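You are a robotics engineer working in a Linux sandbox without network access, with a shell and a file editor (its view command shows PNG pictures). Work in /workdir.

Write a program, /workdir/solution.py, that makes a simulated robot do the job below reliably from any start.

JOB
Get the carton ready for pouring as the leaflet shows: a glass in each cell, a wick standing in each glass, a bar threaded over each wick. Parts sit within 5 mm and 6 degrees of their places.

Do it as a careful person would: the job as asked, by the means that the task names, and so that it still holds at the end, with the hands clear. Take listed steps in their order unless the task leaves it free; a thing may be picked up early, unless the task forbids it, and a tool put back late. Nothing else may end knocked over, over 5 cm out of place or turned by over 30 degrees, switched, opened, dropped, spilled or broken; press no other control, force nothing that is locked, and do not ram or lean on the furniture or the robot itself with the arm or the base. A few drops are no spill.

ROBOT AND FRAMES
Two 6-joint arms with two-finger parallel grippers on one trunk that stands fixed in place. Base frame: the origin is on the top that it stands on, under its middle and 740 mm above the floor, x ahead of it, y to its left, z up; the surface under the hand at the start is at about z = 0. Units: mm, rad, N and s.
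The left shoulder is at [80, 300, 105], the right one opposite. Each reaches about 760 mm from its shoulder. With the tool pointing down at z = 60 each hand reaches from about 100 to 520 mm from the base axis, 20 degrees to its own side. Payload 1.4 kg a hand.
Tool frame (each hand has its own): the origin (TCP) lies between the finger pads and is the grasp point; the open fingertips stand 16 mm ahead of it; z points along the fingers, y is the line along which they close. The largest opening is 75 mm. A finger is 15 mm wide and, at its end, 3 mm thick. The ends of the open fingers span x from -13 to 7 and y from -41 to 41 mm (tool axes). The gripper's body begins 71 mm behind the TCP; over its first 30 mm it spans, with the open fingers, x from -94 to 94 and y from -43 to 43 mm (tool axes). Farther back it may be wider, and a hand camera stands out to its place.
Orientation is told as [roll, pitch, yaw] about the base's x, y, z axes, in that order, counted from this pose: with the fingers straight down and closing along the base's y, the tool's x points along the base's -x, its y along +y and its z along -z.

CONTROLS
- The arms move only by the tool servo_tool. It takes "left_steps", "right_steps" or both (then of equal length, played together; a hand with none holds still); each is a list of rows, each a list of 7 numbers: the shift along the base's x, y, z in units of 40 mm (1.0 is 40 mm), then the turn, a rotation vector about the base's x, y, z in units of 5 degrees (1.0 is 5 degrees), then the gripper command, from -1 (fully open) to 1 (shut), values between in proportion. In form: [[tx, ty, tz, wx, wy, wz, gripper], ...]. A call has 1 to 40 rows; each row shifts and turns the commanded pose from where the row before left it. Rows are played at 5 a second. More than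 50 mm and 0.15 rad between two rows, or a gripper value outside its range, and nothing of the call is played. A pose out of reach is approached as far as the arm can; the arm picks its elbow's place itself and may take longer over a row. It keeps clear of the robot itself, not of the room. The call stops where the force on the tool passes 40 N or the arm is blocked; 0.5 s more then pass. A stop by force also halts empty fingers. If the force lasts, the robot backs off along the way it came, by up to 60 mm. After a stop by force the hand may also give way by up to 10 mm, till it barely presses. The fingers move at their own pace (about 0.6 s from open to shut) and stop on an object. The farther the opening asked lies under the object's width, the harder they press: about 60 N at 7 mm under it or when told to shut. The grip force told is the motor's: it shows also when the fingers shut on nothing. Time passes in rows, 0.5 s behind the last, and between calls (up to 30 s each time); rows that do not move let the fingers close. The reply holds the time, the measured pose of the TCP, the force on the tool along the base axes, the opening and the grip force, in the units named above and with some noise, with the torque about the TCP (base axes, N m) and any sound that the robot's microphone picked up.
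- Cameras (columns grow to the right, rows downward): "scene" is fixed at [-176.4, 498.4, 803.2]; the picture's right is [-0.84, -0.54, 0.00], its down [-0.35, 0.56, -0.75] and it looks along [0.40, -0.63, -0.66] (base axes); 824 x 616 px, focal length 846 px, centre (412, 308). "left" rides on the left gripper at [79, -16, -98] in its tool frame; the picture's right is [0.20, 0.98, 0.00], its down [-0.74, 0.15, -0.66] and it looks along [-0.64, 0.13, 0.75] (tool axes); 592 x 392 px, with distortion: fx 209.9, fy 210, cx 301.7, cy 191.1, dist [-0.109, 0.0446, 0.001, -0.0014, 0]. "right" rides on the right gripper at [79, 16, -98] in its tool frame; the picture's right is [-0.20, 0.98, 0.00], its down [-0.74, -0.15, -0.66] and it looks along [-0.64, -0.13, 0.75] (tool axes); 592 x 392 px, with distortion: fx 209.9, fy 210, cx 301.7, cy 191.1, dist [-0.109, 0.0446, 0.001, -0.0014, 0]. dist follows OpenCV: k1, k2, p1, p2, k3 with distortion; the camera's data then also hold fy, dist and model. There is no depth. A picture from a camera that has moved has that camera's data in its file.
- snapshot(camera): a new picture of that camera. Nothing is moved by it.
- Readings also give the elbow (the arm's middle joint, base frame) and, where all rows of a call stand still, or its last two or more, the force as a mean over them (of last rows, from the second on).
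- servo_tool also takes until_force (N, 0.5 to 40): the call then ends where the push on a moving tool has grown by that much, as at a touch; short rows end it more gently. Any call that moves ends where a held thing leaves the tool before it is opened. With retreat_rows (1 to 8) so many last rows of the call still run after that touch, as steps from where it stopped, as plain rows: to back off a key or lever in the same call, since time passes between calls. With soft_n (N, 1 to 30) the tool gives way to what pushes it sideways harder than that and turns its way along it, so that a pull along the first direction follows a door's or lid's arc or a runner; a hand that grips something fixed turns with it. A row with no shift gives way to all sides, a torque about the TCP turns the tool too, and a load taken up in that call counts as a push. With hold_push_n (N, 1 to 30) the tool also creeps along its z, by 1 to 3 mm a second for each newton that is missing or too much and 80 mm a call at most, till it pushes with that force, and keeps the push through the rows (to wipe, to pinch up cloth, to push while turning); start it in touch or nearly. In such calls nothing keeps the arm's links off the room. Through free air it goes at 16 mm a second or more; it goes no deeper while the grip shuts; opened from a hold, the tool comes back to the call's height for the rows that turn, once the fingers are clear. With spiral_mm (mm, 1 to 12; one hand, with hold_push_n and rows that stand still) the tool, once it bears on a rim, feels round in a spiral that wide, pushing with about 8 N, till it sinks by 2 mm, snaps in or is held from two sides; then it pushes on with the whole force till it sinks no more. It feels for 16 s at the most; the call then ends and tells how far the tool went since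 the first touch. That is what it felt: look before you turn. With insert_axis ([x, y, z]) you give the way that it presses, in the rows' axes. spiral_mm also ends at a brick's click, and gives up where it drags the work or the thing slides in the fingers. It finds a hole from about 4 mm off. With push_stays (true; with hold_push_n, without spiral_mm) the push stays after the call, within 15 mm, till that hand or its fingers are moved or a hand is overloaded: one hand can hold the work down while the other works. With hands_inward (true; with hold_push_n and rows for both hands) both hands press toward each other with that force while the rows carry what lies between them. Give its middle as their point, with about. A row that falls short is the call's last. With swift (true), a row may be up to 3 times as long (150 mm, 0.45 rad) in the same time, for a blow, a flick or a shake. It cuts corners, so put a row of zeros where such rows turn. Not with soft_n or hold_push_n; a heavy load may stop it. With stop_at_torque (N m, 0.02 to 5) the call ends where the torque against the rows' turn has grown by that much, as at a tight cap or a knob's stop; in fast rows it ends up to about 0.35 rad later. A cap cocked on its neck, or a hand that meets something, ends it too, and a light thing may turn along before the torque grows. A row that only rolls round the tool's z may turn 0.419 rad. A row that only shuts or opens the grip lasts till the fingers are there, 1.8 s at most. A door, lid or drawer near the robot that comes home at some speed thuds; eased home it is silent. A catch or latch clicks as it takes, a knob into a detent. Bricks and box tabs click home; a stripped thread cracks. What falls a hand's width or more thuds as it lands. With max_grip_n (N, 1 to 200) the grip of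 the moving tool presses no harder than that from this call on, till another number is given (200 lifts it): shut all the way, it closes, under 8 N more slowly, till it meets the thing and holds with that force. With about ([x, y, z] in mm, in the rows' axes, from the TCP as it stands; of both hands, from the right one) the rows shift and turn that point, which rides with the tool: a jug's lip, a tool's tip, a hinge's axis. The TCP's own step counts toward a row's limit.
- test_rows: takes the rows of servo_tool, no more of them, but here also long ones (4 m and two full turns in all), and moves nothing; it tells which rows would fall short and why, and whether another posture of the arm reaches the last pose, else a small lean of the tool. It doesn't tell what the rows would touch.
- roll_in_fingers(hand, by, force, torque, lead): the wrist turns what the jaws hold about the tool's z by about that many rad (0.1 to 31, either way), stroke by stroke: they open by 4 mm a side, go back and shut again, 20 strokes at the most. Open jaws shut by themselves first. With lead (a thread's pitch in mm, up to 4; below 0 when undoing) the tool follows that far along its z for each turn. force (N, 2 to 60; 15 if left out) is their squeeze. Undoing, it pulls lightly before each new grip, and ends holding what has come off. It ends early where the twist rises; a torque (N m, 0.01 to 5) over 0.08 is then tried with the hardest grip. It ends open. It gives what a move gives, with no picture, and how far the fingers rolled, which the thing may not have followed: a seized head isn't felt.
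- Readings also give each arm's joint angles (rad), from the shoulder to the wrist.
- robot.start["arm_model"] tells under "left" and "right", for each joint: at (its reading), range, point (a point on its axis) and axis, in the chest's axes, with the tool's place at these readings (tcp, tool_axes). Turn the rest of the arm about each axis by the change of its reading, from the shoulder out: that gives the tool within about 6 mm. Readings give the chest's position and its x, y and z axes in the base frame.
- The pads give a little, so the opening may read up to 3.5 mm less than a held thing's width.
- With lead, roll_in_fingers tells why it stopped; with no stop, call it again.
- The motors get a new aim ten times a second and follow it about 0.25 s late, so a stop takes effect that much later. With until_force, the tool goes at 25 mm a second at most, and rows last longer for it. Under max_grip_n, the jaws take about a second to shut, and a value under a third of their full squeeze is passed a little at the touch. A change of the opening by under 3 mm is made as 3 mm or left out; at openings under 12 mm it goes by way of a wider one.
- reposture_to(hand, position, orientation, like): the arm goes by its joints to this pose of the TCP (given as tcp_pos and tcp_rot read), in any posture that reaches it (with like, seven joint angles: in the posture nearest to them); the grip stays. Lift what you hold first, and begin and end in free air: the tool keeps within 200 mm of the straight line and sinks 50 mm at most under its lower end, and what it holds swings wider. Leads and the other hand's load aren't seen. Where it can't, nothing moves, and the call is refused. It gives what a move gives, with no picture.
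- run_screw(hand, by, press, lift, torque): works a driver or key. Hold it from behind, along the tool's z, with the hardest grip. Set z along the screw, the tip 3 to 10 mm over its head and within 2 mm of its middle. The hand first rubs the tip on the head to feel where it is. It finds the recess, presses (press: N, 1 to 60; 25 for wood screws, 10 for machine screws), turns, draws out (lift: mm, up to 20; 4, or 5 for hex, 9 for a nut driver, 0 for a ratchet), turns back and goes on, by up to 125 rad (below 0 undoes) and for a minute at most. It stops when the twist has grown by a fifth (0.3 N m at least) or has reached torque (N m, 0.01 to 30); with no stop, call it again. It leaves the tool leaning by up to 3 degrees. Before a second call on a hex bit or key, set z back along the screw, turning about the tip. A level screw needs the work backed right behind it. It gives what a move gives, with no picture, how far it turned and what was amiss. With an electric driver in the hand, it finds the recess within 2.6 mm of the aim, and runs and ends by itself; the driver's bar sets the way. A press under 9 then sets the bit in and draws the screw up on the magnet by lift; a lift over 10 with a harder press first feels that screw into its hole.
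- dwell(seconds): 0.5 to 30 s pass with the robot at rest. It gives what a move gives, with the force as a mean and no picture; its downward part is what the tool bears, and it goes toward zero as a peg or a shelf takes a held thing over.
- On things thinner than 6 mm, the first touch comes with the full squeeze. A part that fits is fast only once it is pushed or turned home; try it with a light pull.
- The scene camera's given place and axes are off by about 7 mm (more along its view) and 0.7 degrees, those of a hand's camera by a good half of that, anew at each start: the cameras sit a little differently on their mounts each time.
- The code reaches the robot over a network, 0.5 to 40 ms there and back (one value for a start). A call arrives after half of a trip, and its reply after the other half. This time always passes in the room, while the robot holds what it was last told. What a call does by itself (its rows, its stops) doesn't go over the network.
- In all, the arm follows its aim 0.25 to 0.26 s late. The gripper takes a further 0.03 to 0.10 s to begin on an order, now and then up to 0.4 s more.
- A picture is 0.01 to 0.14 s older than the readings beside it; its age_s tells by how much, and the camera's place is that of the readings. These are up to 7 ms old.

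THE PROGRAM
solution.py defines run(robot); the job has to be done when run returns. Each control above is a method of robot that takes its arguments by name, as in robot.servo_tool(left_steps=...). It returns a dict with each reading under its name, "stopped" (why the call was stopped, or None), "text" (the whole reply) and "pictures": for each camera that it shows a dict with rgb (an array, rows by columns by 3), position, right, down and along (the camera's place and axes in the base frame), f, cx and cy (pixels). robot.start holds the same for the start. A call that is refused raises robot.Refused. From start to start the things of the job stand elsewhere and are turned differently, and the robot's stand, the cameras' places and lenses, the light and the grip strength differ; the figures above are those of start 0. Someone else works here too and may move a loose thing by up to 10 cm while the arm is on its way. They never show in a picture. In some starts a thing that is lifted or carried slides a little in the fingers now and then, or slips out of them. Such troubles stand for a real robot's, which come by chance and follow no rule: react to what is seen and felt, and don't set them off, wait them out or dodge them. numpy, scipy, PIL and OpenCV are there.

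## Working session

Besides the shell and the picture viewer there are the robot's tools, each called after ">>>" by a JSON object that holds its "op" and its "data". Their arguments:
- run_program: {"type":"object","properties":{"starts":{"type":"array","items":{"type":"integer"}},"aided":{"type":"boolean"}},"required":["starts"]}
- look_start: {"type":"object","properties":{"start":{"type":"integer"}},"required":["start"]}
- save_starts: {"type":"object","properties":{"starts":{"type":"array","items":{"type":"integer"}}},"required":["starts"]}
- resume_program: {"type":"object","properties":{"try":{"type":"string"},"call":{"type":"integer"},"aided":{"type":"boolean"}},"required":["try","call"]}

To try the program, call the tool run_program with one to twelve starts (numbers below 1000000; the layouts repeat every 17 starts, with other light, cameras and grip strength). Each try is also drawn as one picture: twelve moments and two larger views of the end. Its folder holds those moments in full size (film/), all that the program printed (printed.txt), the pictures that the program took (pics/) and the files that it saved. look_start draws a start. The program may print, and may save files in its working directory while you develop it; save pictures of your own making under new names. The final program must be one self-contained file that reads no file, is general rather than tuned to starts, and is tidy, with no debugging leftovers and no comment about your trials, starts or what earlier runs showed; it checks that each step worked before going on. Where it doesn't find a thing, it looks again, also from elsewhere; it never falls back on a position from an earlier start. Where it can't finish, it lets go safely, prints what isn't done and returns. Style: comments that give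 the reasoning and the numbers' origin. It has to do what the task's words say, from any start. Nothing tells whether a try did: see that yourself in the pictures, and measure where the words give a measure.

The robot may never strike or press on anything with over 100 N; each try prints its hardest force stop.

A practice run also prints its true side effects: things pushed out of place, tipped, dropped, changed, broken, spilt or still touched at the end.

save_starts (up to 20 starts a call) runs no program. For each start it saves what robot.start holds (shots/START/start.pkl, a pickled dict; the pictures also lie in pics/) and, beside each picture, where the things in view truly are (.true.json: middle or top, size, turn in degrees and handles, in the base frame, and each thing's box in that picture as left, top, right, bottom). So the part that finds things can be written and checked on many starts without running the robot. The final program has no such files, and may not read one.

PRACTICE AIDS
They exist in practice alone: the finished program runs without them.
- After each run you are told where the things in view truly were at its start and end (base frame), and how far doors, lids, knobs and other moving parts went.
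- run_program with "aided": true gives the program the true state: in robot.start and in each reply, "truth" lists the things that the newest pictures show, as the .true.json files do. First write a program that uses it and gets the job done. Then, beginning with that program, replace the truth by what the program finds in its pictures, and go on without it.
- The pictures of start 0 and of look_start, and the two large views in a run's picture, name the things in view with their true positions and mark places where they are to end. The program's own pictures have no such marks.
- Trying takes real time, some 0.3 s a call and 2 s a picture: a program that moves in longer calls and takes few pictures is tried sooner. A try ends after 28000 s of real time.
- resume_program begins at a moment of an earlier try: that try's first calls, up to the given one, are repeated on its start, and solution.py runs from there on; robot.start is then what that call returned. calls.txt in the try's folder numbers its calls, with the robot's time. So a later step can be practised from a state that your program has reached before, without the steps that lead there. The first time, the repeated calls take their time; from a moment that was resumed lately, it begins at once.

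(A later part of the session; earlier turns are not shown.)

```bash
cd /workdir; cat src/10_base.py src/20_view.py
```

```text
"""Gets the carton ready for pouring: four glasses, then four wicks, then four bars.

The arms read several millimetres and degrees off, while a bar's hole clears its wick by only
2 mm.  So the hand cameras do the measuring: every picture is located against the edges of the
work board and the carton, and these fixes keep an error model of each arm up to date.  Each part
is then measured where it lies, once more in the fingers, and again where it was put.

Lengths are in mm and angles in rad.  Places are told in the board's frame: the origin is on the
table under the board's middle, x points to the leaflet, y away from the rack of bars, z up.
"""

import contextlib
import itertools

import cv2
import numpy as np
from scipy.spatial.transform import Rotation

# ------------------------------------------------------------------------------------------------
# Geometry.  A frame is a 4 x 4 matrix; a step is a shift and a rotation vector in outer axes.
# All helpers also take stacks of them.
# ------------------------------------------------------------------------------------------------

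X, Y, Z = np.eye(3)


class Trouble(Exception):
    """A step did not work out; the text tells why."""


def turn(vector):
    vector = np.asarray(vector, float)
    return Rotation.from_rotvec(vector.reshape(-1, 3)).as_matrix().reshape(vector.shape + (3,))


def turn_vector(matrix):
    return Rotation.from_matrix(matrix.reshape(-1, 3, 3)).as_rotvec().reshape(matrix.shape[:-1])


def frame_of(rotation=np.eye(3), place=(0, 0, 0)):
    rotation, place = np.asarray(rotation, float), np.asarray(place, float)
    frame = np.zeros(np.broadcast_shapes(rotation.shape[:-2], place.shape[:-1]) + (4, 4))
    frame[..., :3, :3], frame[..., :3, 3], frame[..., 3, 3] = rotation, place, 1
    return frame


def axes_frame(axes, place):
    """The frame with these three rounded axes, made square again."""
    return frame_of(turn(turn_vector(np.array(axes, float).T)), place)


def spun(angle, place=(0, 0, 0)):
    return frame_of(turn(np.multiply.outer(angle, Z)), place)


def shifted(frame, shift):
    return frame_of(frame[..., :3, :3], frame[..., :3, 3] + shift)


def stepped(frame, step):
    return frame_of(turn(step[..., 3:]) @ frame[..., :3, :3], frame[..., :3, 3] + step[..., :3])


def step_between(start, end):
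    spin = turn_vector(end[..., :3, :3] @ np.swapaxes(start[..., :3, :3], -1, -2))
    return np.concatenate([end[..., :3, 3] - start[..., :3, 3], spin], -1)


def carried(frame, points):
    """Points given in a frame, told in the outer one."""
    return points @ np.swapaxes(frame[..., :3, :3], -1, -2) + frame[..., None, :3, 3]


def inverse(frame):
    return np.linalg.inv(frame)


def length(vectors):
    return np.linalg.norm(vectors, axis=-1)


def unit(vectors):
    return vectors / (length(vectors)[..., None] + 1e-12)


def grid(*ranges):
    return np.stack(np.meshgrid(*ranges, indexing="ij"), -1).reshape(-1, len(ranges)).astype(float)


def ring(radius, z, count):
    angle = np.arange(count) * 2 * np.pi / count
    return np.stack([radius * np.cos(angle), radius * np.sin(angle), z + 0 * angle], -1)


def tilt_of(frame):
    return np.arccos(np.clip(frame[..., 2, 2], -1, 1))


def heading_of(frame):
    return np.arctan2(frame[..., 1, 0], frame[..., 0, 0])


class Solid:
    """A box with these half sizes, or a cone (half height, lower and upper radius) along z.

    A cone with a wall thickness is a tube.
    """

    def __init__(self, frame, size, cone=False, wall=np.inf):
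        self.frame, self.size, self.cone, self.wall = frame, np.array(size, float), cone, wall

    @classmethod
    def between(cls, low, high):
        return cls(frame_of(place=np.add(low, high) / 2), np.subtract(high, low) / 2)

    @property
    def corners(self):
        if self.cone:
            half, lower, upper = self.size
            return carried(self.frame, np.concatenate([ring(lower, -half, 12), ring(upper, half, 12)]))
        return carried(self.frame, grid(*np.outer(self.size, [-1, 1])))

    def distance(self, points):
        local = (points - self.frame[:3, 3]) @ self.frame[:3, :3]
        if self.cone:
            half, lower, upper = self.size
            outside = np.hypot(local[..., 0], local[..., 1]) - np.interp(local[..., 2], [-half, half], [lower, upper])
            beyond = np.stack([np.maximum(outside, -outside - self.wall), np.abs(local[..., 2]) - half], -1)
        else:
            beyond = np.abs(local) - self.size
        return length(np.maximum(beyond, 0)) + np.minimum(beyond.max(-1), 0)

    def hides(self, eye, points):
        """Which of the points lie behind this solid (a cone counts as a cylinder)."""
        start = (eye - self.frame[:3, 3]) @ self.frame[:3, :3]
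        ray = (points - eye) @ self.frame[:3, :3] + 1e-9
        if self.cone:
            half, radius = self.size[0], self.size[1:].max()
            flat = (ray[..., :2] ** 2).sum(-1)
            middle = -(ray[..., :2] @ start[:2]) / flat
            spread = np.sqrt(np.maximum(middle ** 2 - (start[:2] @ start[:2] - radius ** 2) / flat, 0))
            one = np.stack([middle - spread, (-half - start[2]) / ray[..., 2]], -1)
            other = np.stack([middle + spread, (half - start[2]) / ray[..., 2]], -1)
        else:
            one, other = (-self.size - start) / ray, (self.size - start) / ray
        enters, leaves = np.minimum(one, other).max(-1), np.maximum(one, other).min(-1)
        hidden = (enters < leaves) & (enters < 0.997) & (leaves > 0)
        if np.isfinite(self.wall):
            # One can look into a tube by its end.
            hidden &= (one[..., 0] > enters - 1e-9) | (other[..., 0] < np.minimum(leaves + 1e-9, 1))
        return hidden


# ------------------------------------------------------------------------------------------------
# Pictures, and fitting known outlines to them
# ------------------------------------------------------------------------------------------------

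class Edges:
    """Points on edges, with the edge's direction and the side on which the channel is higher.

    In the channel "colour" any change counts.  With ridge, the points lie on a thin line that is
    higher than both of its sides.  A soft edge is known only to so many mm.
    """

    def __init__(self, points, along, high, channel="warm", ridge=False, soft=0):
        self.points = np.asarray(points, float)
        self.along = np.broadcast_to(along, self.points.shape)
        self.high = np.broadcast_to(high, self.points.shape)
        self.kind = self.channel, self.ridge, self.soft = channel, ridge, soft

    @classmethod
    def line(cls, start, end, high, spacing, trim=2.5, **kind):
        start, end = np.array(start, float), np.array(end, float)
        span = length(end - start)
        places = np.linspace(trim, span - trim, max(2, int(span / spacing)))
        return cls(start + np.outer(places, unit(end - start)), unit(end - start), high, **kind)

    @classmethod
    def loop(cls, corners, inward, spacing, **kind):
        """A level polygon, given anticlockwise; inward is 1 if its inside is higher, else -1."""
        corners = np.array(corners, float)
        return cls.join([cls.line(a, b, inward * np.cross(Z, unit(b - a)), spacing, **kind)
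                         for a, b in zip(corners, np.roll(corners, -1, 0))])

    @classmethod
    def join(cls, parts):
        return cls(*(np.concatenate([getattr(part, name) for part in parts])
                     for name in ("points", "along", "high")), *parts[0].kind)

    def placed(self, frame):
        rotation = frame[:3, :3].T
        return Edges(carried(frame, self.points), self.along @ rotation, self.high @ rotation, *self.kind)

    def only(self, keep):
        return Edges(self.points[keep], self.along[keep], self.high[keep], *self.kind)


def rectangle(x0, x1, y0, y1, z):
    return [(x0, y0, z), (x1, y0, z), (x1, y1, z), (x0, y1, z)]


class View:
    """One picture with its camera's frame; `covered` marks the pixels of the camera's own hand."""

    def __init__(self, picture, frame):
        self.rgb = np.asarray(picture["rgb"])
        self.focal = np.array([picture["f"], picture.get("fy", picture["f"])])
        self.centre = np.array([picture["cx"], picture["cy"]])
        self.distortion = np.asarray(picture.get("dist", np.zeros(5)), float)
        self.frame = frame
        self.covered = np.zeros(self.rgb.shape[:2], np.uint8)
        self.channels = {}

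    @property
    def eye(self):
        return self.frame[:3, 3]

    def pixels(self, local):
        """Where points given in the camera's own axes appear; those behind it land far outside."""
        depth = np.maximum(local[..., 2], 1e-3)
        x, y = np.clip(local[..., 0] / depth, -4, 4), np.clip(local[..., 1] / depth, -4, 4)
        x = np.where(local[..., 2] < 10, 4, x)
        k1, k2, p1, p2, k3 = self.distortion
        r2 = x * x + y * y
        gain = 1 + r2 * (k1 + r2 * (k2 + r2 * k3))
        bent = [x * gain + 2 * p1 * x * y + p2 * (r2 + 2 * x * x),
                y * gain + p1 * (r2 + 2 * y * y) + 2 * p2 * x * y]
        return np.stack(bent, -1) * self.focal + self.centre

    def detail(self, points):
        """Pixels per mm at these points."""
        return self.focal[0] / length(points - self.eye)

    def project(self, points):
        return self.pixels((points - self.eye) @ self.frame[:3, :3])

    def sample(self, image, pixels):
        """Bilinear samples of an image, or of the channel with that name."""
        image = self.channels[image] if isinstance(image, str) else image
        count = pixels.size // 2
        # cv2.remap wants a map of under 32767 columns and rows.
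        flat = np.zeros((count // 1024 + 1, 1024, 2), np.float32)
        flat.reshape(-1, 2)[:count] = pixels.reshape(-1, 2)
        values = cv2.remap(image, flat, None, cv2.INTER_LINEAR, borderMode=cv2.BORDER_REPLICATE)
        return values.reshape((-1,) + image.shape[2:])[:count].reshape(pixels.shape[:-1] + image.shape[2:])

    def shows(self, pixels, margin=3):
        height, width = self.covered.shape
        inside = ((pixels >= margin) & (pixels <= [width - 1 - margin, height - 1 - margin])).all(-1)
        return inside & (self.sample(self.covered, pixels) == 0)

    def cover(self, points, margin):
        """Marks the convex outline of these points, widened by so many pixels, as hidden."""
        pixels = np.clip(self.project(points), -2000, 2000)
        outline = cv2.convexHull(np.round(pixels).astype(np.int32))
        cv2.fillConvexPoly(self.covered, outline, 1)
        if margin:
            cv2.polylines(self.covered, [outline], True, 1, 2 * margin)

    def balance(self, grey):
        """Makes the channels, with colours told as multiples of the board's dark grey.

        That takes out exposure and colour cast.  Edges are sought in linear light (gamma 2.2),
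        in which the lens's blur does not shift them.
        """
        self.grey = grey
        red, green, blue = np.moveaxis(self.rgb / np.asarray(grey, np.float32), -1, 0).astype(np.float32)
        total = red + green + blue + 0.3
        wood, teal = (cv2.GaussianBlur(1.5 * excess / total, (0, 0), 0.8) for excess in (red - blue, green - red))

        # Highlights streak a glass; closing the gaps leaves only its outline.
        body = cv2.morphologyEx(teal, cv2.MORPH_CLOSE, cv2.getStructuringElement(cv2.MORPH_ELLIPSE, (7, 7)))

        def thin(image, size):
            return cv2.morphologyEx(image, cv2.MORPH_TOPHAT, np.ones((size, size), np.uint8))

        def likeness(image, low, high, blur):
            return cv2.GaussianBlur(np.clip((image - low) / (high - low), 0, 1), (0, 0), blur)

        self.channels = {
            "warm": (red ** 2.2 - blue ** 2.2) / 2.2,
            "light": ((red + green + blue) / 3) ** 2.2 / 2.2,
            "colour": np.dstack([red, green, blue]) ** 2.2 / 2.2,
            "grey": (red + green + blue) / 3,
            "blue": blue,
            "pale": blue ** 2.2 / 2.2,
            "wood": wood,
            "teal": 4 * np.clip(body, -0.02, 0.07),
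            # From 0 to 1, how much a pixel looks like each thing.  Glass reads 0.1 to 0.2 in teal and
            # its rim 0.3 to 0.8 over its sides in blue; a wick reads 1 over its sides; a bar reads 2
            # to 2.5 in green, the table 1.5; paper reads 2.5 in blue.
            "glass": likeness(body, 0.02, 0.08, 1),
            "rim": likeness(thin(blue, 5), 0.12, 0.4, 1) * likeness(teal, -0.04, 0.02, 1),
            "wick": likeness(cv2.dilate(thin(np.minimum(red, 2 * blue - red), 9), None), 0.3, 0.7, 0.7),
            "bar": likeness(np.minimum(green, 12 * wood), 1.4, 2, 1),
            "paper": likeness(blue, 1.4, 2, 1),
        }

    def measure(self, edges, reach, solids=()):
        """Seeks each visible edge point up to `reach` pixels to either side.

        Returns the points, how many pixels the edge moves per mm that they move, how many pixels
        off it was found, a weight from 0 (no edge there) to 1, and whether it is soft.  For a
        soft edge a "pixel" is as wide as its doubt.
        """
        pixels = self.project(edges.points)
        seen = self.shows(pixels, 4)
        for solid in solids:
            # Teal does not stand out against another glass, so that spoils an edge from behind, too.
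            depth = 6 if edges.channel == "teal" and solid.cone else 1
            seen &= ~solid.hides(self.eye, self.eye + depth * (edges.points - self.eye))
            if edges.channel == "pale" and np.isfinite(solid.wall):
                # The glints on a glass's rim are as pale as a wick, so 3 mm over the rim are left out.
                seen &= ~solid.hides(self.eye - 3 * Z, edges.points - 3 * Z)
        edges, pixels = edges.only(seen), pixels[seen]
        slope = (self.project(edges.points[:, None] + 0.1 * np.eye(3)) - pixels[:, None]) / 0.1
        along = unit(np.einsum("ni,nij->nj", edges.along, slope))
        across = along[:, ::-1] * [-1, 1]
        across *= np.where(np.einsum("ni,nij,nj->n", edges.high, slope, across) < 0, -1, 1)[:, None]
        slope = np.einsum("nij,nj->ni", slope, across)
        coarse = np.hypot(1, edges.soft * length(slope))[:, None]
        offsets = np.arange(-reach - 2, reach + 2.01, 0.5)
        spots = (pixels[:, None, None] + offsets[:, None, None] * (coarse * across)[:, None, None]
                 + np.array([-1.2, 0, 1.2])[:, None] * along[:, None, None])
        profile = self.sample(edges.channel, spots).mean(2)
        if edges.ridge:
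            # The bright side of a mere step must not pass for a ridge.
            left, right = profile[:, :-8], profile[:, 8:]
            response = profile[:, 4:-4] - (left + right) / 2 - 0.4 * np.abs(left - right)
        else:
            response = profile[:, 6:-2] - profile[:, 2:-6]
        rising = np.ones(response.shape[:2])
        if response.ndim == 3:
            rising, response = np.sign(response.sum(2)), length(response) / np.sqrt(3)
        offsets = offsets[4:-4]
        best = np.argmax(response * (1 - 0.3 * (offsets / reach) ** 2), 1)
        inner = np.clip(best, 1, len(offsets) - 2)
        before, peak, after = (response[np.arange(len(best)), inner + k] for k in (-1, 0, 1))
        vertex = 0.5 * (before - after) / np.minimum(before - 2 * peak + after, -1e-6)
        # A bright side blooms by about 0.2 px.  The grain makes steps of up to 0.06.
        found = offsets[inner] + 0.5 * np.clip(vertex, -1, 1) + (0 if edges.ridge else 0.2 * rising[np.arange(len(best)), best])
        weight = np.clip((peak - 0.06) / 0.2, 0, 1) * (best == inner)
        return edges.points, slope / coarse, found, weight, np.full(len(found), edges.soft > 0)


# Neighbouring edge points err alike (bevels, shading), so each counts as 0.6 px off, about three
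# times their scatter.
EDGE_ERROR = 0.6


class Fit:
    """The frame that brings outlines and pictures together, kept near an expected frame.

    `observe(frame, reach)` gives a list of View.measure results; `spread` is the covariance of
    the step from the expected frame.  With camera, the frame is the viewer's and the edges stand
    still.  `share` is the part of the visible outline that was found in its place.
    """

    def __init__(self, observe, expected, spread, reaches, start=None, camera=False):
        self.frame = expected if start is None else start
        prior = np.linalg.inv(spread)
        for reach in reaches:
            points, slope, found, strength, soft = map(np.concatenate, zip(*observe(self.frame, reach)))
            effect = np.hstack([slope, np.cross(points - self.frame[:3, 3], slope)]) * (-1 if camera else 1)
            pull = prior @ step_between(self.frame, expected)
            step = np.zeros(6)
            for scale in np.maximum(reach / np.array([1, 1.7, 3, 5]), 0.6):
                weight = strength / (1 + ((found - effect @ step) / scale) ** 2) ** 2 / EDGE_ERROR ** 2
                self.information = effect.T @ (weight[:, None] * effect)
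                step = np.linalg.solve(self.information + prior, effect.T @ (weight * found) + pull)
            self.frame = stepped(self.frame, step)
        rest = found - effect @ step
        there = (np.abs(rest) < 1) & (strength > 0.2)
        self.count = there.sum()
        self.share = max(there[~soft].sum() / max((~soft).sum(), 10), 0.8 * there[soft].sum() / max(soft.sum(), 16))
        self.size = max(len(rest), 10)
        self.merit = np.sum(np.minimum(2 * strength, 1) / (1 + (rest / 0.7) ** 2)) / self.size
        self.spread = np.linalg.inv(self.information + prior)
        # What the pictures say by themselves; the weak extra term keeps unseen directions still.
        self.scatter = np.linalg.inv(self.information + np.diag([1e-3] * 3 + [10] * 3))
        self.unbiased = stepped(self.frame, self.scatter @ effect.T @ (weight * rest))


def spread_of(shift, spin, rotation=np.eye(3), lever=np.zeros(3)):
    """The covariance of a step with these standard deviations along and about the given axes.

    The lever leads from the point about which it turns to the frame that makes the step.
    """
    effect = np.kron(np.eye(2), rotation)
    effect[:3, 3:] = np.cross(rotation.T, lever).T
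    deviations = np.concatenate([np.broadcast_to(shift, 3), np.broadcast_to(spin, 3)])
    return effect @ np.diag(deviations ** 2.0) @ effect.T


def climb(score, spread, rounds=6, count=300):
    """The step that scores best, by drawing steps and narrowing in on the best tenth of them."""
    chance = np.random.default_rng(0)
    prior, middle = np.linalg.inv(spread), np.zeros(len(spread))
    for _ in range(rounds):
        steps = chance.multivariate_normal(middle, spread, count, method="cholesky")
        merit = score(steps) - 0.5 * np.einsum("ni,ij,nj->n", steps, prior, steps)
        best = steps[np.argsort(-merit)[:count // 10]]
        middle, spread = best.mean(0), np.cov(best.T) + 0.15 * spread
    return middle
```

```bash
cd /workdir; cat src/30_board.py src/60_room.py
```

```text
# ------------------------------------------------------------------------------------------------
# The work board and what is fixed on it.  Sizes were measured in the hand cameras' pictures;
# outlines are those of the flat top faces, which bevels make up to 0.8 mm smaller.
# ------------------------------------------------------------------------------------------------

BOARD_TOP = 13.0
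MAT = np.array([155.1, 375.5])              # half sizes of the grey face; a 5 mm wooden rim follows
CELLS = [-93.0, -31.0, 31.0, 93.0]          # y of the 51 mm cells' middles
CELL_FLOOR = 16.0
CARTON_TOP = 46.0
RAIL_TOP = 25.0

TABLE = Solid.between((-900, -1200, -50), (900, 1200, 0))
# Behind the table is a wall, and by its far left corner a tall shelf.
WALLS = [Solid.between((365, -1200, 0), (900, 1200, 900)), Solid.between((40, 700, 0), (900, 1200, 900))]
BOARD = Solid.between((-160, -380, -50), (160, 380, BOARD_TOP))
CARTON = Solid.between((-29.2, -122.1, 0), (29.2, 122.1, CARTON_TOP - 0.5))
STOPS = [Solid.between((-40, -87, 0), (40, 87, 20)), Solid.between((-22, -135, 0), (22, 135, 26.5))]
RAILS = [Solid.between((-114, y - 3.2, 0), (114, y + 3.2, RAIL_TOP - 0.8)) for y in (-325.2, -265.2)]

BOLD_EDGES = Edges.join([Edges.loop(rectangle(-MAT[0], MAT[0], -MAT[1], MAT[1], BOARD_TOP), -1, 6),
                         Edges.loop(rectangle(-29.22, 29.22, -122.15, 122.15, CARTON_TOP), 1, 4)])
ALL_EDGES = Edges.join(
    [BOLD_EDGES]
    + [Edges.loop(rectangle(-25.8, 25.8, max(y - 26.35, -118.8), min(y + 26.35, 118.8), 45.8), -1, 5)
       for y in CELLS]
    + [Edges.loop(rectangle(-114.2, 114.2, y - 3.2, y + 3.2, 24.5), 1, 5) for y in (-325.2, -265.2)]
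    + [Edges.line((40.1 * s, -85, 20.4), (40.1 * s, 85, 20.4), -s * X, 5) for s in (-1, 1)]
    + [Edges.line((-22, 135 * s, 26.85), (22, 135 * s, 26.85), -s * Y, 4) for s in (-1, 1)])


def wood_pattern():
    """Points just inside and outside the board's and the carton's outline: 1 on wood, -1 on grey."""
    loops = [(rectangle(-149, 149, -369, 369, BOARD_TOP), 14, -1), (rectangle(-163, 163, -383, 383, 8), 14, 1),
             (rectangle(-22, 22, -116, 116, 44), 6, 1), (rectangle(-52, 52, -146, 146, 20), 8, -1),
             (rectangle(-100, 100, -325, -265, RAIL_TOP), 12, 1), (rectangle(-100, 100, 265, 325, RAIL_TOP), 12, -1)]
    points = [Edges.loop(corners, 1, spacing).points for corners, spacing, _ in loops]
    return np.concatenate(points), np.concatenate([np.full(len(p), loop[2]) for p, loop in zip(points, loops)])


PATTERN, PATTERN_SIGN = wood_pattern()


def board_grey(view):
    """The colour of the board's grey face in this view, or None if too little of it shows."""
    pixels = view.project(grid(np.linspace(-140, 140, 30), np.linspace(-360, 360, 70), [BOARD_TOP]))
    colours = view.sample(cv2.blur(view.rgb, (5, 5)), pixels[view.shows(pixels)]).astype(float)
    neutral = np.abs(colours[:, :2] - colours[:, 2:]).max(1, initial=0) < 0.1 * colours.sum(1)
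    colours = colours[neutral & (colours.sum(1) > 90) & (colours.sum(1) < 400)]
    return np.median(colours, 0) if len(colours) > 40 else None


def pattern_score(view, frames, blur):
    """How well the pattern of wood and grey fits if the camera had each of these frames."""
    # Wood reads 0.3 to 0.45 in its channel, the grey face 0.
    wood = cv2.GaussianBlur(np.clip(view.channels["wood"] / 0.28, 0, 1) - 0.5, (0, 0), blur)
    pixels = view.pixels(carried(inverse(frames), PATTERN))
    return (view.sample(wood, pixels) * view.shows(pixels)) @ PATTERN_SIGN


def locate_camera(view, spread, solids):
    """Fits the view's camera frame to the board's edges; `spread` tells how far off it may be."""
    expected = view.frame

    def observe(frame, reach):
        view.frame = frame
        # The closely spaced edges would be mistaken for each other in a wide search.
        return [view.measure(BOLD_EDGES if reach > 3 else ALL_EDGES, reach, [CARTON] + solids)]

    start, reaches = None, (4, 3, 2, 2)
    doubt = view.focal[0] * np.sqrt(np.trace(spread[:3, :3]) / view.eye[2] ** 2 + np.trace(spread[3:, 3:]))
    if doubt > 4:
        start = stepped(expected, climb(lambda steps: pattern_score(view, stepped(expected, steps), 2) / 2, spread))
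        reaches = (8, 5) + reaches
    fit = Fit(observe, expected, spread, reaches, start, camera=True)
    view.located = fit.count >= 40 and fit.share > 0.55
    view.frame = fit.frame if view.located else expected
    return fit


def find_board(picture):
    """The scene camera's view, located on the board, and the robot's base in the board's frame."""
    given = axes_frame([picture[name] for name in ("right", "down", "along")], picture["position"])
    view = View(picture, given)
    view.balance((70, 70, 70))
    # The board lies somewhere before the robot, with the rack on its right-hand side.
    places = grid(np.arange(200, 520, 14), np.arange(-400, 260, 14), np.radians(np.arange(-40, 41, 4)))
    boards = spun(places[:, 2], places * [1, 1, 0])
    scores = np.concatenate([pattern_score(view, inverse(part) @ given, 3) for part in np.array_split(boards, 20)])
    view.frame = inverse(boards[np.argmax(scores)]) @ given
    grey = board_grey(view)
    if grey is None:
        raise Trouble("the scene camera does not show the work board")
    view.balance(grey)
    # The board's doubt (12 mm, 2 degrees) swings the camera round it; its own is 7 mm, 0.7 degrees.
    spread = spread_of((12, 12, 1), (0.002, 0.002, 0.035), lever=view.eye) + spread_of(10, 0.012)
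    locate_camera(view, spread, [])
    board = given @ inverse(view.frame)
    # The board lies flat, so its middle is slid along the line of sight on to the table.
    sight = board[:3, 3] - given[:3, 3]
    return view, inverse(spun(heading_of(board), board[:3, 3] - sight * board[2, 3] / sight[2]))


# ------------------------------------------------------------------------------------------------
# The room: what stands where, and how to move and look about in it
# ------------------------------------------------------------------------------------------------

TRAVEL_MARGIN = 15.0        # the tool strays up to 8 mm from a path at travelling pace
REACH_MARGIN = 0.04         # rad that each joint keeps from its ends, for the friction's lead
WORK_AREA = (-260, -450), (300, 560)


class Room:
    def __init__(self, robot):
        self.robot = robot
        self.scene, base = find_board(robot.start["pictures"]["scene"])
        self.arms = [Arm(robot, side, base) for side in ("left", "right")]
        self.parts = []
        self.chance = np.random.default_rng(0)
        # Until the hands have looked: wherever the leaflet may stand, and a layer higher than the wicks.
        self.leaflet = Solid(frame_of(turn(np.radians(27) * Y), (235, 0, 60)), (63, 290, 230))
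        self.unseen = [Solid.between((-600, -900, 0), (600, 900, 125))]

    def blinds(self, but=None):
        """What hides things from the cameras."""
        return [CARTON] + [solid for part in self.parts if part is not but for solid in part.solids]

    def obstacles(self, arm, but=(), alone=False):
        other, = (each for each in self.arms if each is not arm)
        trunk = [Solid(arm.linkage.base @ frame_of(place=half * Z), (half, radius, radius), True)
                 for half, radius in ((50, 54), (350, 32))]
        parts = [solid for part in self.parts if part not in (*but, arm.held) for solid in part.solids]
        return ([TABLE, BOARD, CARTON, self.leaflet, arm.column] + WALLS + trunk + STOPS + RAILS + parts
                + self.unseen + ([other.column] if alone else other.solids))

    @staticmethod
    def clearance(arm, joints, gap, solids, load=None):
        """How far the arm stays from the solids at these readings; load: points in the tool's frame."""
        centres, radii = arm.body(joints, gap)
        if load is not None:
            centres = np.concatenate([centres, carried(arm.linkage.true_chain(joints)[0], load)], -2)
            radii = np.concatenate([radii, np.zeros(load.shape[-2])])
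        return np.min([(solid.distance(centres) - radii).min(-1) for solid in solids], 0)

    def travel(self, arm, goal):
        """Takes the arm to these readings by the cheapest of some hundred ways that is clear.

        A way rises by the shoulder, crosses by a point in between, and comes down again.  With a
        load it is kept low and beside other things, in case the load should fall.
        """
        solids, ends = self.obstacles(arm), np.array([arm.joints, goal])
        load = carried(arm.hold, arm.held.HULL) if arm.held else None
        tools, points, axes = arm.linkage.true_chain(ends)
        rise = arm.linkage.effects(points, axes, tools[:, :3, 3])[:, 2, 1]
        chance, count = np.random.default_rng(0), 400
        lifts = np.maximum(chance.uniform(60, 300, (count, 1)) - tools[:, 2, 3], 0) * (chance.random((count, 2)) < 0.8)
        upper = ends + (lifts / rise)[..., None] * np.eye(6)[1]
        stray = chance.normal(size=(count, 6)) * [0.2, 0.25, 0.3, 0.2, 0, 0] * chance.random((count, 1)) ** 2 * 2
        share = chance.uniform(0.2, 0.8, (count, 1))
        between = share * upper[:, 0] + (1 - share) * upper[:, 1] + stray
        knots = np.stack([0 * between + ends[0], upper[:, 0], between, upper[:, 1], 0 * between + ends[1]], 1)
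        knots[0] = np.linspace(*ends, 5)
        knots[:, 1:-1] = np.clip(knots[:, 1:-1], *(arm.linkage.limits + [[REACH_MARGIN], [-REACH_MARGIN]]))

        def points_of(ways, each):
            shares = np.arange(1, each + 1)[:, None] / each
            dense = ways[..., :-1, None, :] + shares * np.diff(ways, axis=-2)[..., None, :]
            dense = np.concatenate([ways[..., :1, :], dense.reshape(ways.shape[:-2] + (-1, 6))], -2)
            frames = arm.linkage.true_chain(dense)[0]
            steps = np.maximum(length(np.diff(frames[..., :3, 3], axis=-2)), 100 * length(np.diff(dense, axis=-2)))
            return dense, frames, steps

        _, frames, steps = points_of(knots, 4)
        price = np.ones(steps.shape)
        if arm.held:
            middles = (frames[:, 1:] @ arm.hold)[..., :3, 3]
            below = np.min([solid.distance(middles * [1, 1, 0] + 28 * Z) for solid in self.blinds(arm.held)], 0)
            price += middles[..., 2] / 100 + 3 * np.exp(-np.maximum(below, 0) / 25)
        at_ends = self.clearance(arm, ends, arm.gap, solids, load)
        ways = knots[np.argsort((price * steps).sum(1))]
        for (margin, slope, pace), way in itertools.product(((TRAVEL_MARGIN, 0.2, 28), (7, 0.03, 10)), ways):
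            for each in (4, 24):
                dense, _, steps = points_of(way, each)
                gone = np.concatenate([[0], np.cumsum(steps)])
                # The ends may be tighter than the margin; the way has to get clear of them soon.
                needed = np.minimum(at_ends[0] + slope * gone, at_ends[1] + slope * (gone[-1] - gone)) - 1.5
                if (self.clearance(arm, dense, arm.gap, solids, load) < np.minimum(needed, margin)).any():
                    break
            else:
                return arm.follow(way[1:], 0.7 * pace if arm.held else pace)
        raise Trouble(f"there is no clear way for the {arm.side} arm")

    def park(self, arm):
        """Draws the hand back and up, to its own side."""
        outward = 1 if arm.side == "left" else -1
        tool = (arm.linkage.base @ spun(0.35 * outward, arm.linkage.points[0] * [1, 1, 0])
                @ frame_of(turn(-0.6 * Y) @ TOOL_DOWN, (250, 0, 210)))
        joints = arm.linkage.solve(tool)[0]
        if np.abs(joints - arm.joints).max() > 0.1:
            self.travel(arm, joints)

    def make_room_for(self, arm):
        for other in self.arms:
            if other is not arm:
                self.park(other)

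    def look(self, arm):
        view = arm.snapshot()
        if arm.held:
            arm.held.frame = arm.tool @ arm.hold
        arm.locate(view, self.blinds())
        return view

    def overview(self, arm):
        """A new view from the scene camera, with the arms masked but for this one's load."""
        view = View(self.robot.snapshot(camera="scene")["pictures"]["scene"], self.scene.frame)
        arm.cover_hand(view, arm.tool, arm.gap)
        for each in self.arms:
            for solid in each.solids[:3 if each is arm else None]:
                view.cover(solid.corners, 0)
        for centre, radius in zip(*arm.body(arm.joints, arm.gap)):
            if radius:
                view.cover(centre[None], int(radius * view.detail(centre)))
        view.balance(self.scene.grey)
        locate_camera(view, spread_of(2, 0.002), self.blinds())
        return view

    def viewpoints(self, arm, points, count):
        """Readings from which the hand's camera sees these points best, and how well (0 to 1) it does."""
        options = grid(np.radians(np.arange(-80, 81, 10)), [190, 260, 330, 400], [165], np.radians(np.arange(-100, 101, 40)))
        # A second look is taken from other places than the first.
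        options += self.chance.uniform(-1, 1, options.shape) * [0.08, 30, 0, 0.3]
        tools = (arm.linkage.base @ spun(options[:, 0], arm.linkage.points[0] * [1, 1, 0])
                 @ frame_of(turn(-0.3 * Y), options[:, [1, 0, 2]] * [1, 0, 1]) @ spun(options[:, 3]) @ frame_of(TOOL_DOWN))
        # Beyond the table's part that the job takes up, anything may stand.
        tools = tools[(np.abs(tools[:, 1, 3] - 60) < 480)]
        joints, room = arm.linkage.solve(tools)
        joints, tools = joints[room > REACH_MARGIN], tools[room > REACH_MARGIN]
        clear = self.clearance(arm, joints, WIDEST, self.obstacles(arm)) > TRAVEL_MARGIN
        joints, cameras = joints[clear], tools[clear] @ arm.linkage.mount
        local = carried(inverse(cameras), points)
        worth = arm.lens.shows(arm.lens.pixels(local), 15) * np.minimum(240 / length(local), 1) ** 2
        for solid in self.blinds() + [self.leaflet]:
            if solid.distance(points).min() > 0:
                worth *= [1 - 0.8 * solid.hides(camera[:3, 3], points) for camera in cameras]
        # A view counts only if enough of the board's edges are in it to locate it.
        edges = carried(inverse(cameras), BOLD_EDGES.points)
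        worth *= np.minimum((arm.lens.shows(arm.lens.pixels(edges)) & (length(edges) < 450)).sum(1) / 120, 1)[:, None]
        wanted, chosen = np.ones(len(points)), []
        while len(chosen) < count and worth.any():
            best = np.argmax(worth @ wanted)
            chosen.append(joints[best])
            wanted *= 1 - 0.75 * worth[best]
            # Views from near one place tell the same.
            worth *= np.minimum(length(cameras[:, :3, 3] - cameras[best, :3, 3]) / 110, 1)[:, None]
        return chosen, 1 - wanted.mean()

    def tour(self, arm, stops):
        """Looks from each of these readings, going to the nearest one next."""
        self.make_room_for(arm)
        arm.open_to(WIDEST)
        views = []
        while stops:
            self.travel(arm, stops.pop(np.argmin([length((stop - arm.joints) * [2, 1, 1, 1, 1, 0.6]) for stop in stops])))
            views.append(self.look(arm))
        return views

    def survey(self):
        """Each hand looks over its side of the table; that also calibrates the arms."""
        spots = grid(np.arange(-220, 261, 30), np.arange(-400, 501, 30), [30])
        spots = spots[self.leaflet.distance(spots) > 0]
        views = []
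        for arm in self.arms:
            near = spots[(length(spots - arm.shoulder) < 500) & (length(spots - arm.shoulder) > 130)]
            for _ in range(3):
                own = self.tour(arm, self.viewpoints(arm, near, 8)[0])
                if own and arm.calibrate(own, self.blinds()):
                    break
            else:
                raise Trouble(f"the {arm.side} hand's pictures do not agree with the board")
            views += [view for view in own if view.located]
        return views + [self.overview(arm)]

    def explore(self):
        views = self.survey()
        self.leaflet = find_leaflet(views)
        self.seek(views, *WORK_AREA)

    def look_over(self, points, count):
        """Views of these points, by the hand that can see them best."""
        arm, (stops, _) = max(((arm, self.viewpoints(arm, points, count)) for arm in self.arms if not arm.held),
                              key=lambda option: option[1][1])
        return self.tour(arm, stops) + [self.overview(arm)]

    def take_stock(self, middle, radius):
        """Looks round a place, measures the parts in sight anew, and seeks those that are missing."""
        spots = middle * [1, 1, 0] + grid(*[np.linspace(-1, 1, 7) * each for each in radius], [45])
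        views = self.look_over(spots[self.leaflet.distance(spots) > 0], 4)
        known, area = list(self.parts), (middle[:2] - 170, middle[:2] + 170)
        # What is missing is sought first, as it may hide the others.
        self.seek(views, *area, dropped=True)
        gone = [part for part in known if not self.check(part, views)]
        if gone:
            self.parts = [part for part in self.parts if part not in gone]
            self.seek(views, *area, dropped=True)
        if len(self.parts) < 12:
            self.seek(views + self.survey(), *WORK_AREA)

    def check(self, part, views):
        """Measures a part anew if two of the views are near enough; tells if it may still be there."""
        blinds = self.blinds(part)
        # At 0.65 px a mm the hand's camera is 320 mm away.
        near = [view for view in part.best_views(views, blinds) if view.detail(part.place) > 0.65]
        if len(near) < 2:
            return True
        part.spread = part.spread + part.resting(2, 0.06) + spread_of(0.3, 0.01)
        return part.track(near, part.resting(3, 0.1) + (part.cell is not None) * spread_of(2, 0.08), blinds)

    def seek(self, views, low, high, dropped=False):
        """Adds those of the missing parts that these views show between two corners."""
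        self.unseen = []
        for kind in KINDS:
            missing = 4 - sum(isinstance(part, kind) for part in self.parts)
            if missing:
                spots = grid(np.arange(low[0], high[0], kind.STEP), np.arange(low[1], high[1], kind.STEP), [0])
                spots = spots[self.leaflet.distance(spots + 20 * Z) > 0]
                found = kind.search(views, spots, [CARTON, self.leaflet], self.parts, missing, dropped)
                print("Found", [(str(part), part.place.round(1).tolist(), round(float(tilt_of(part.frame)), 2), round(float(part.merit), 2)) for part in found])
                self.parts += found
```

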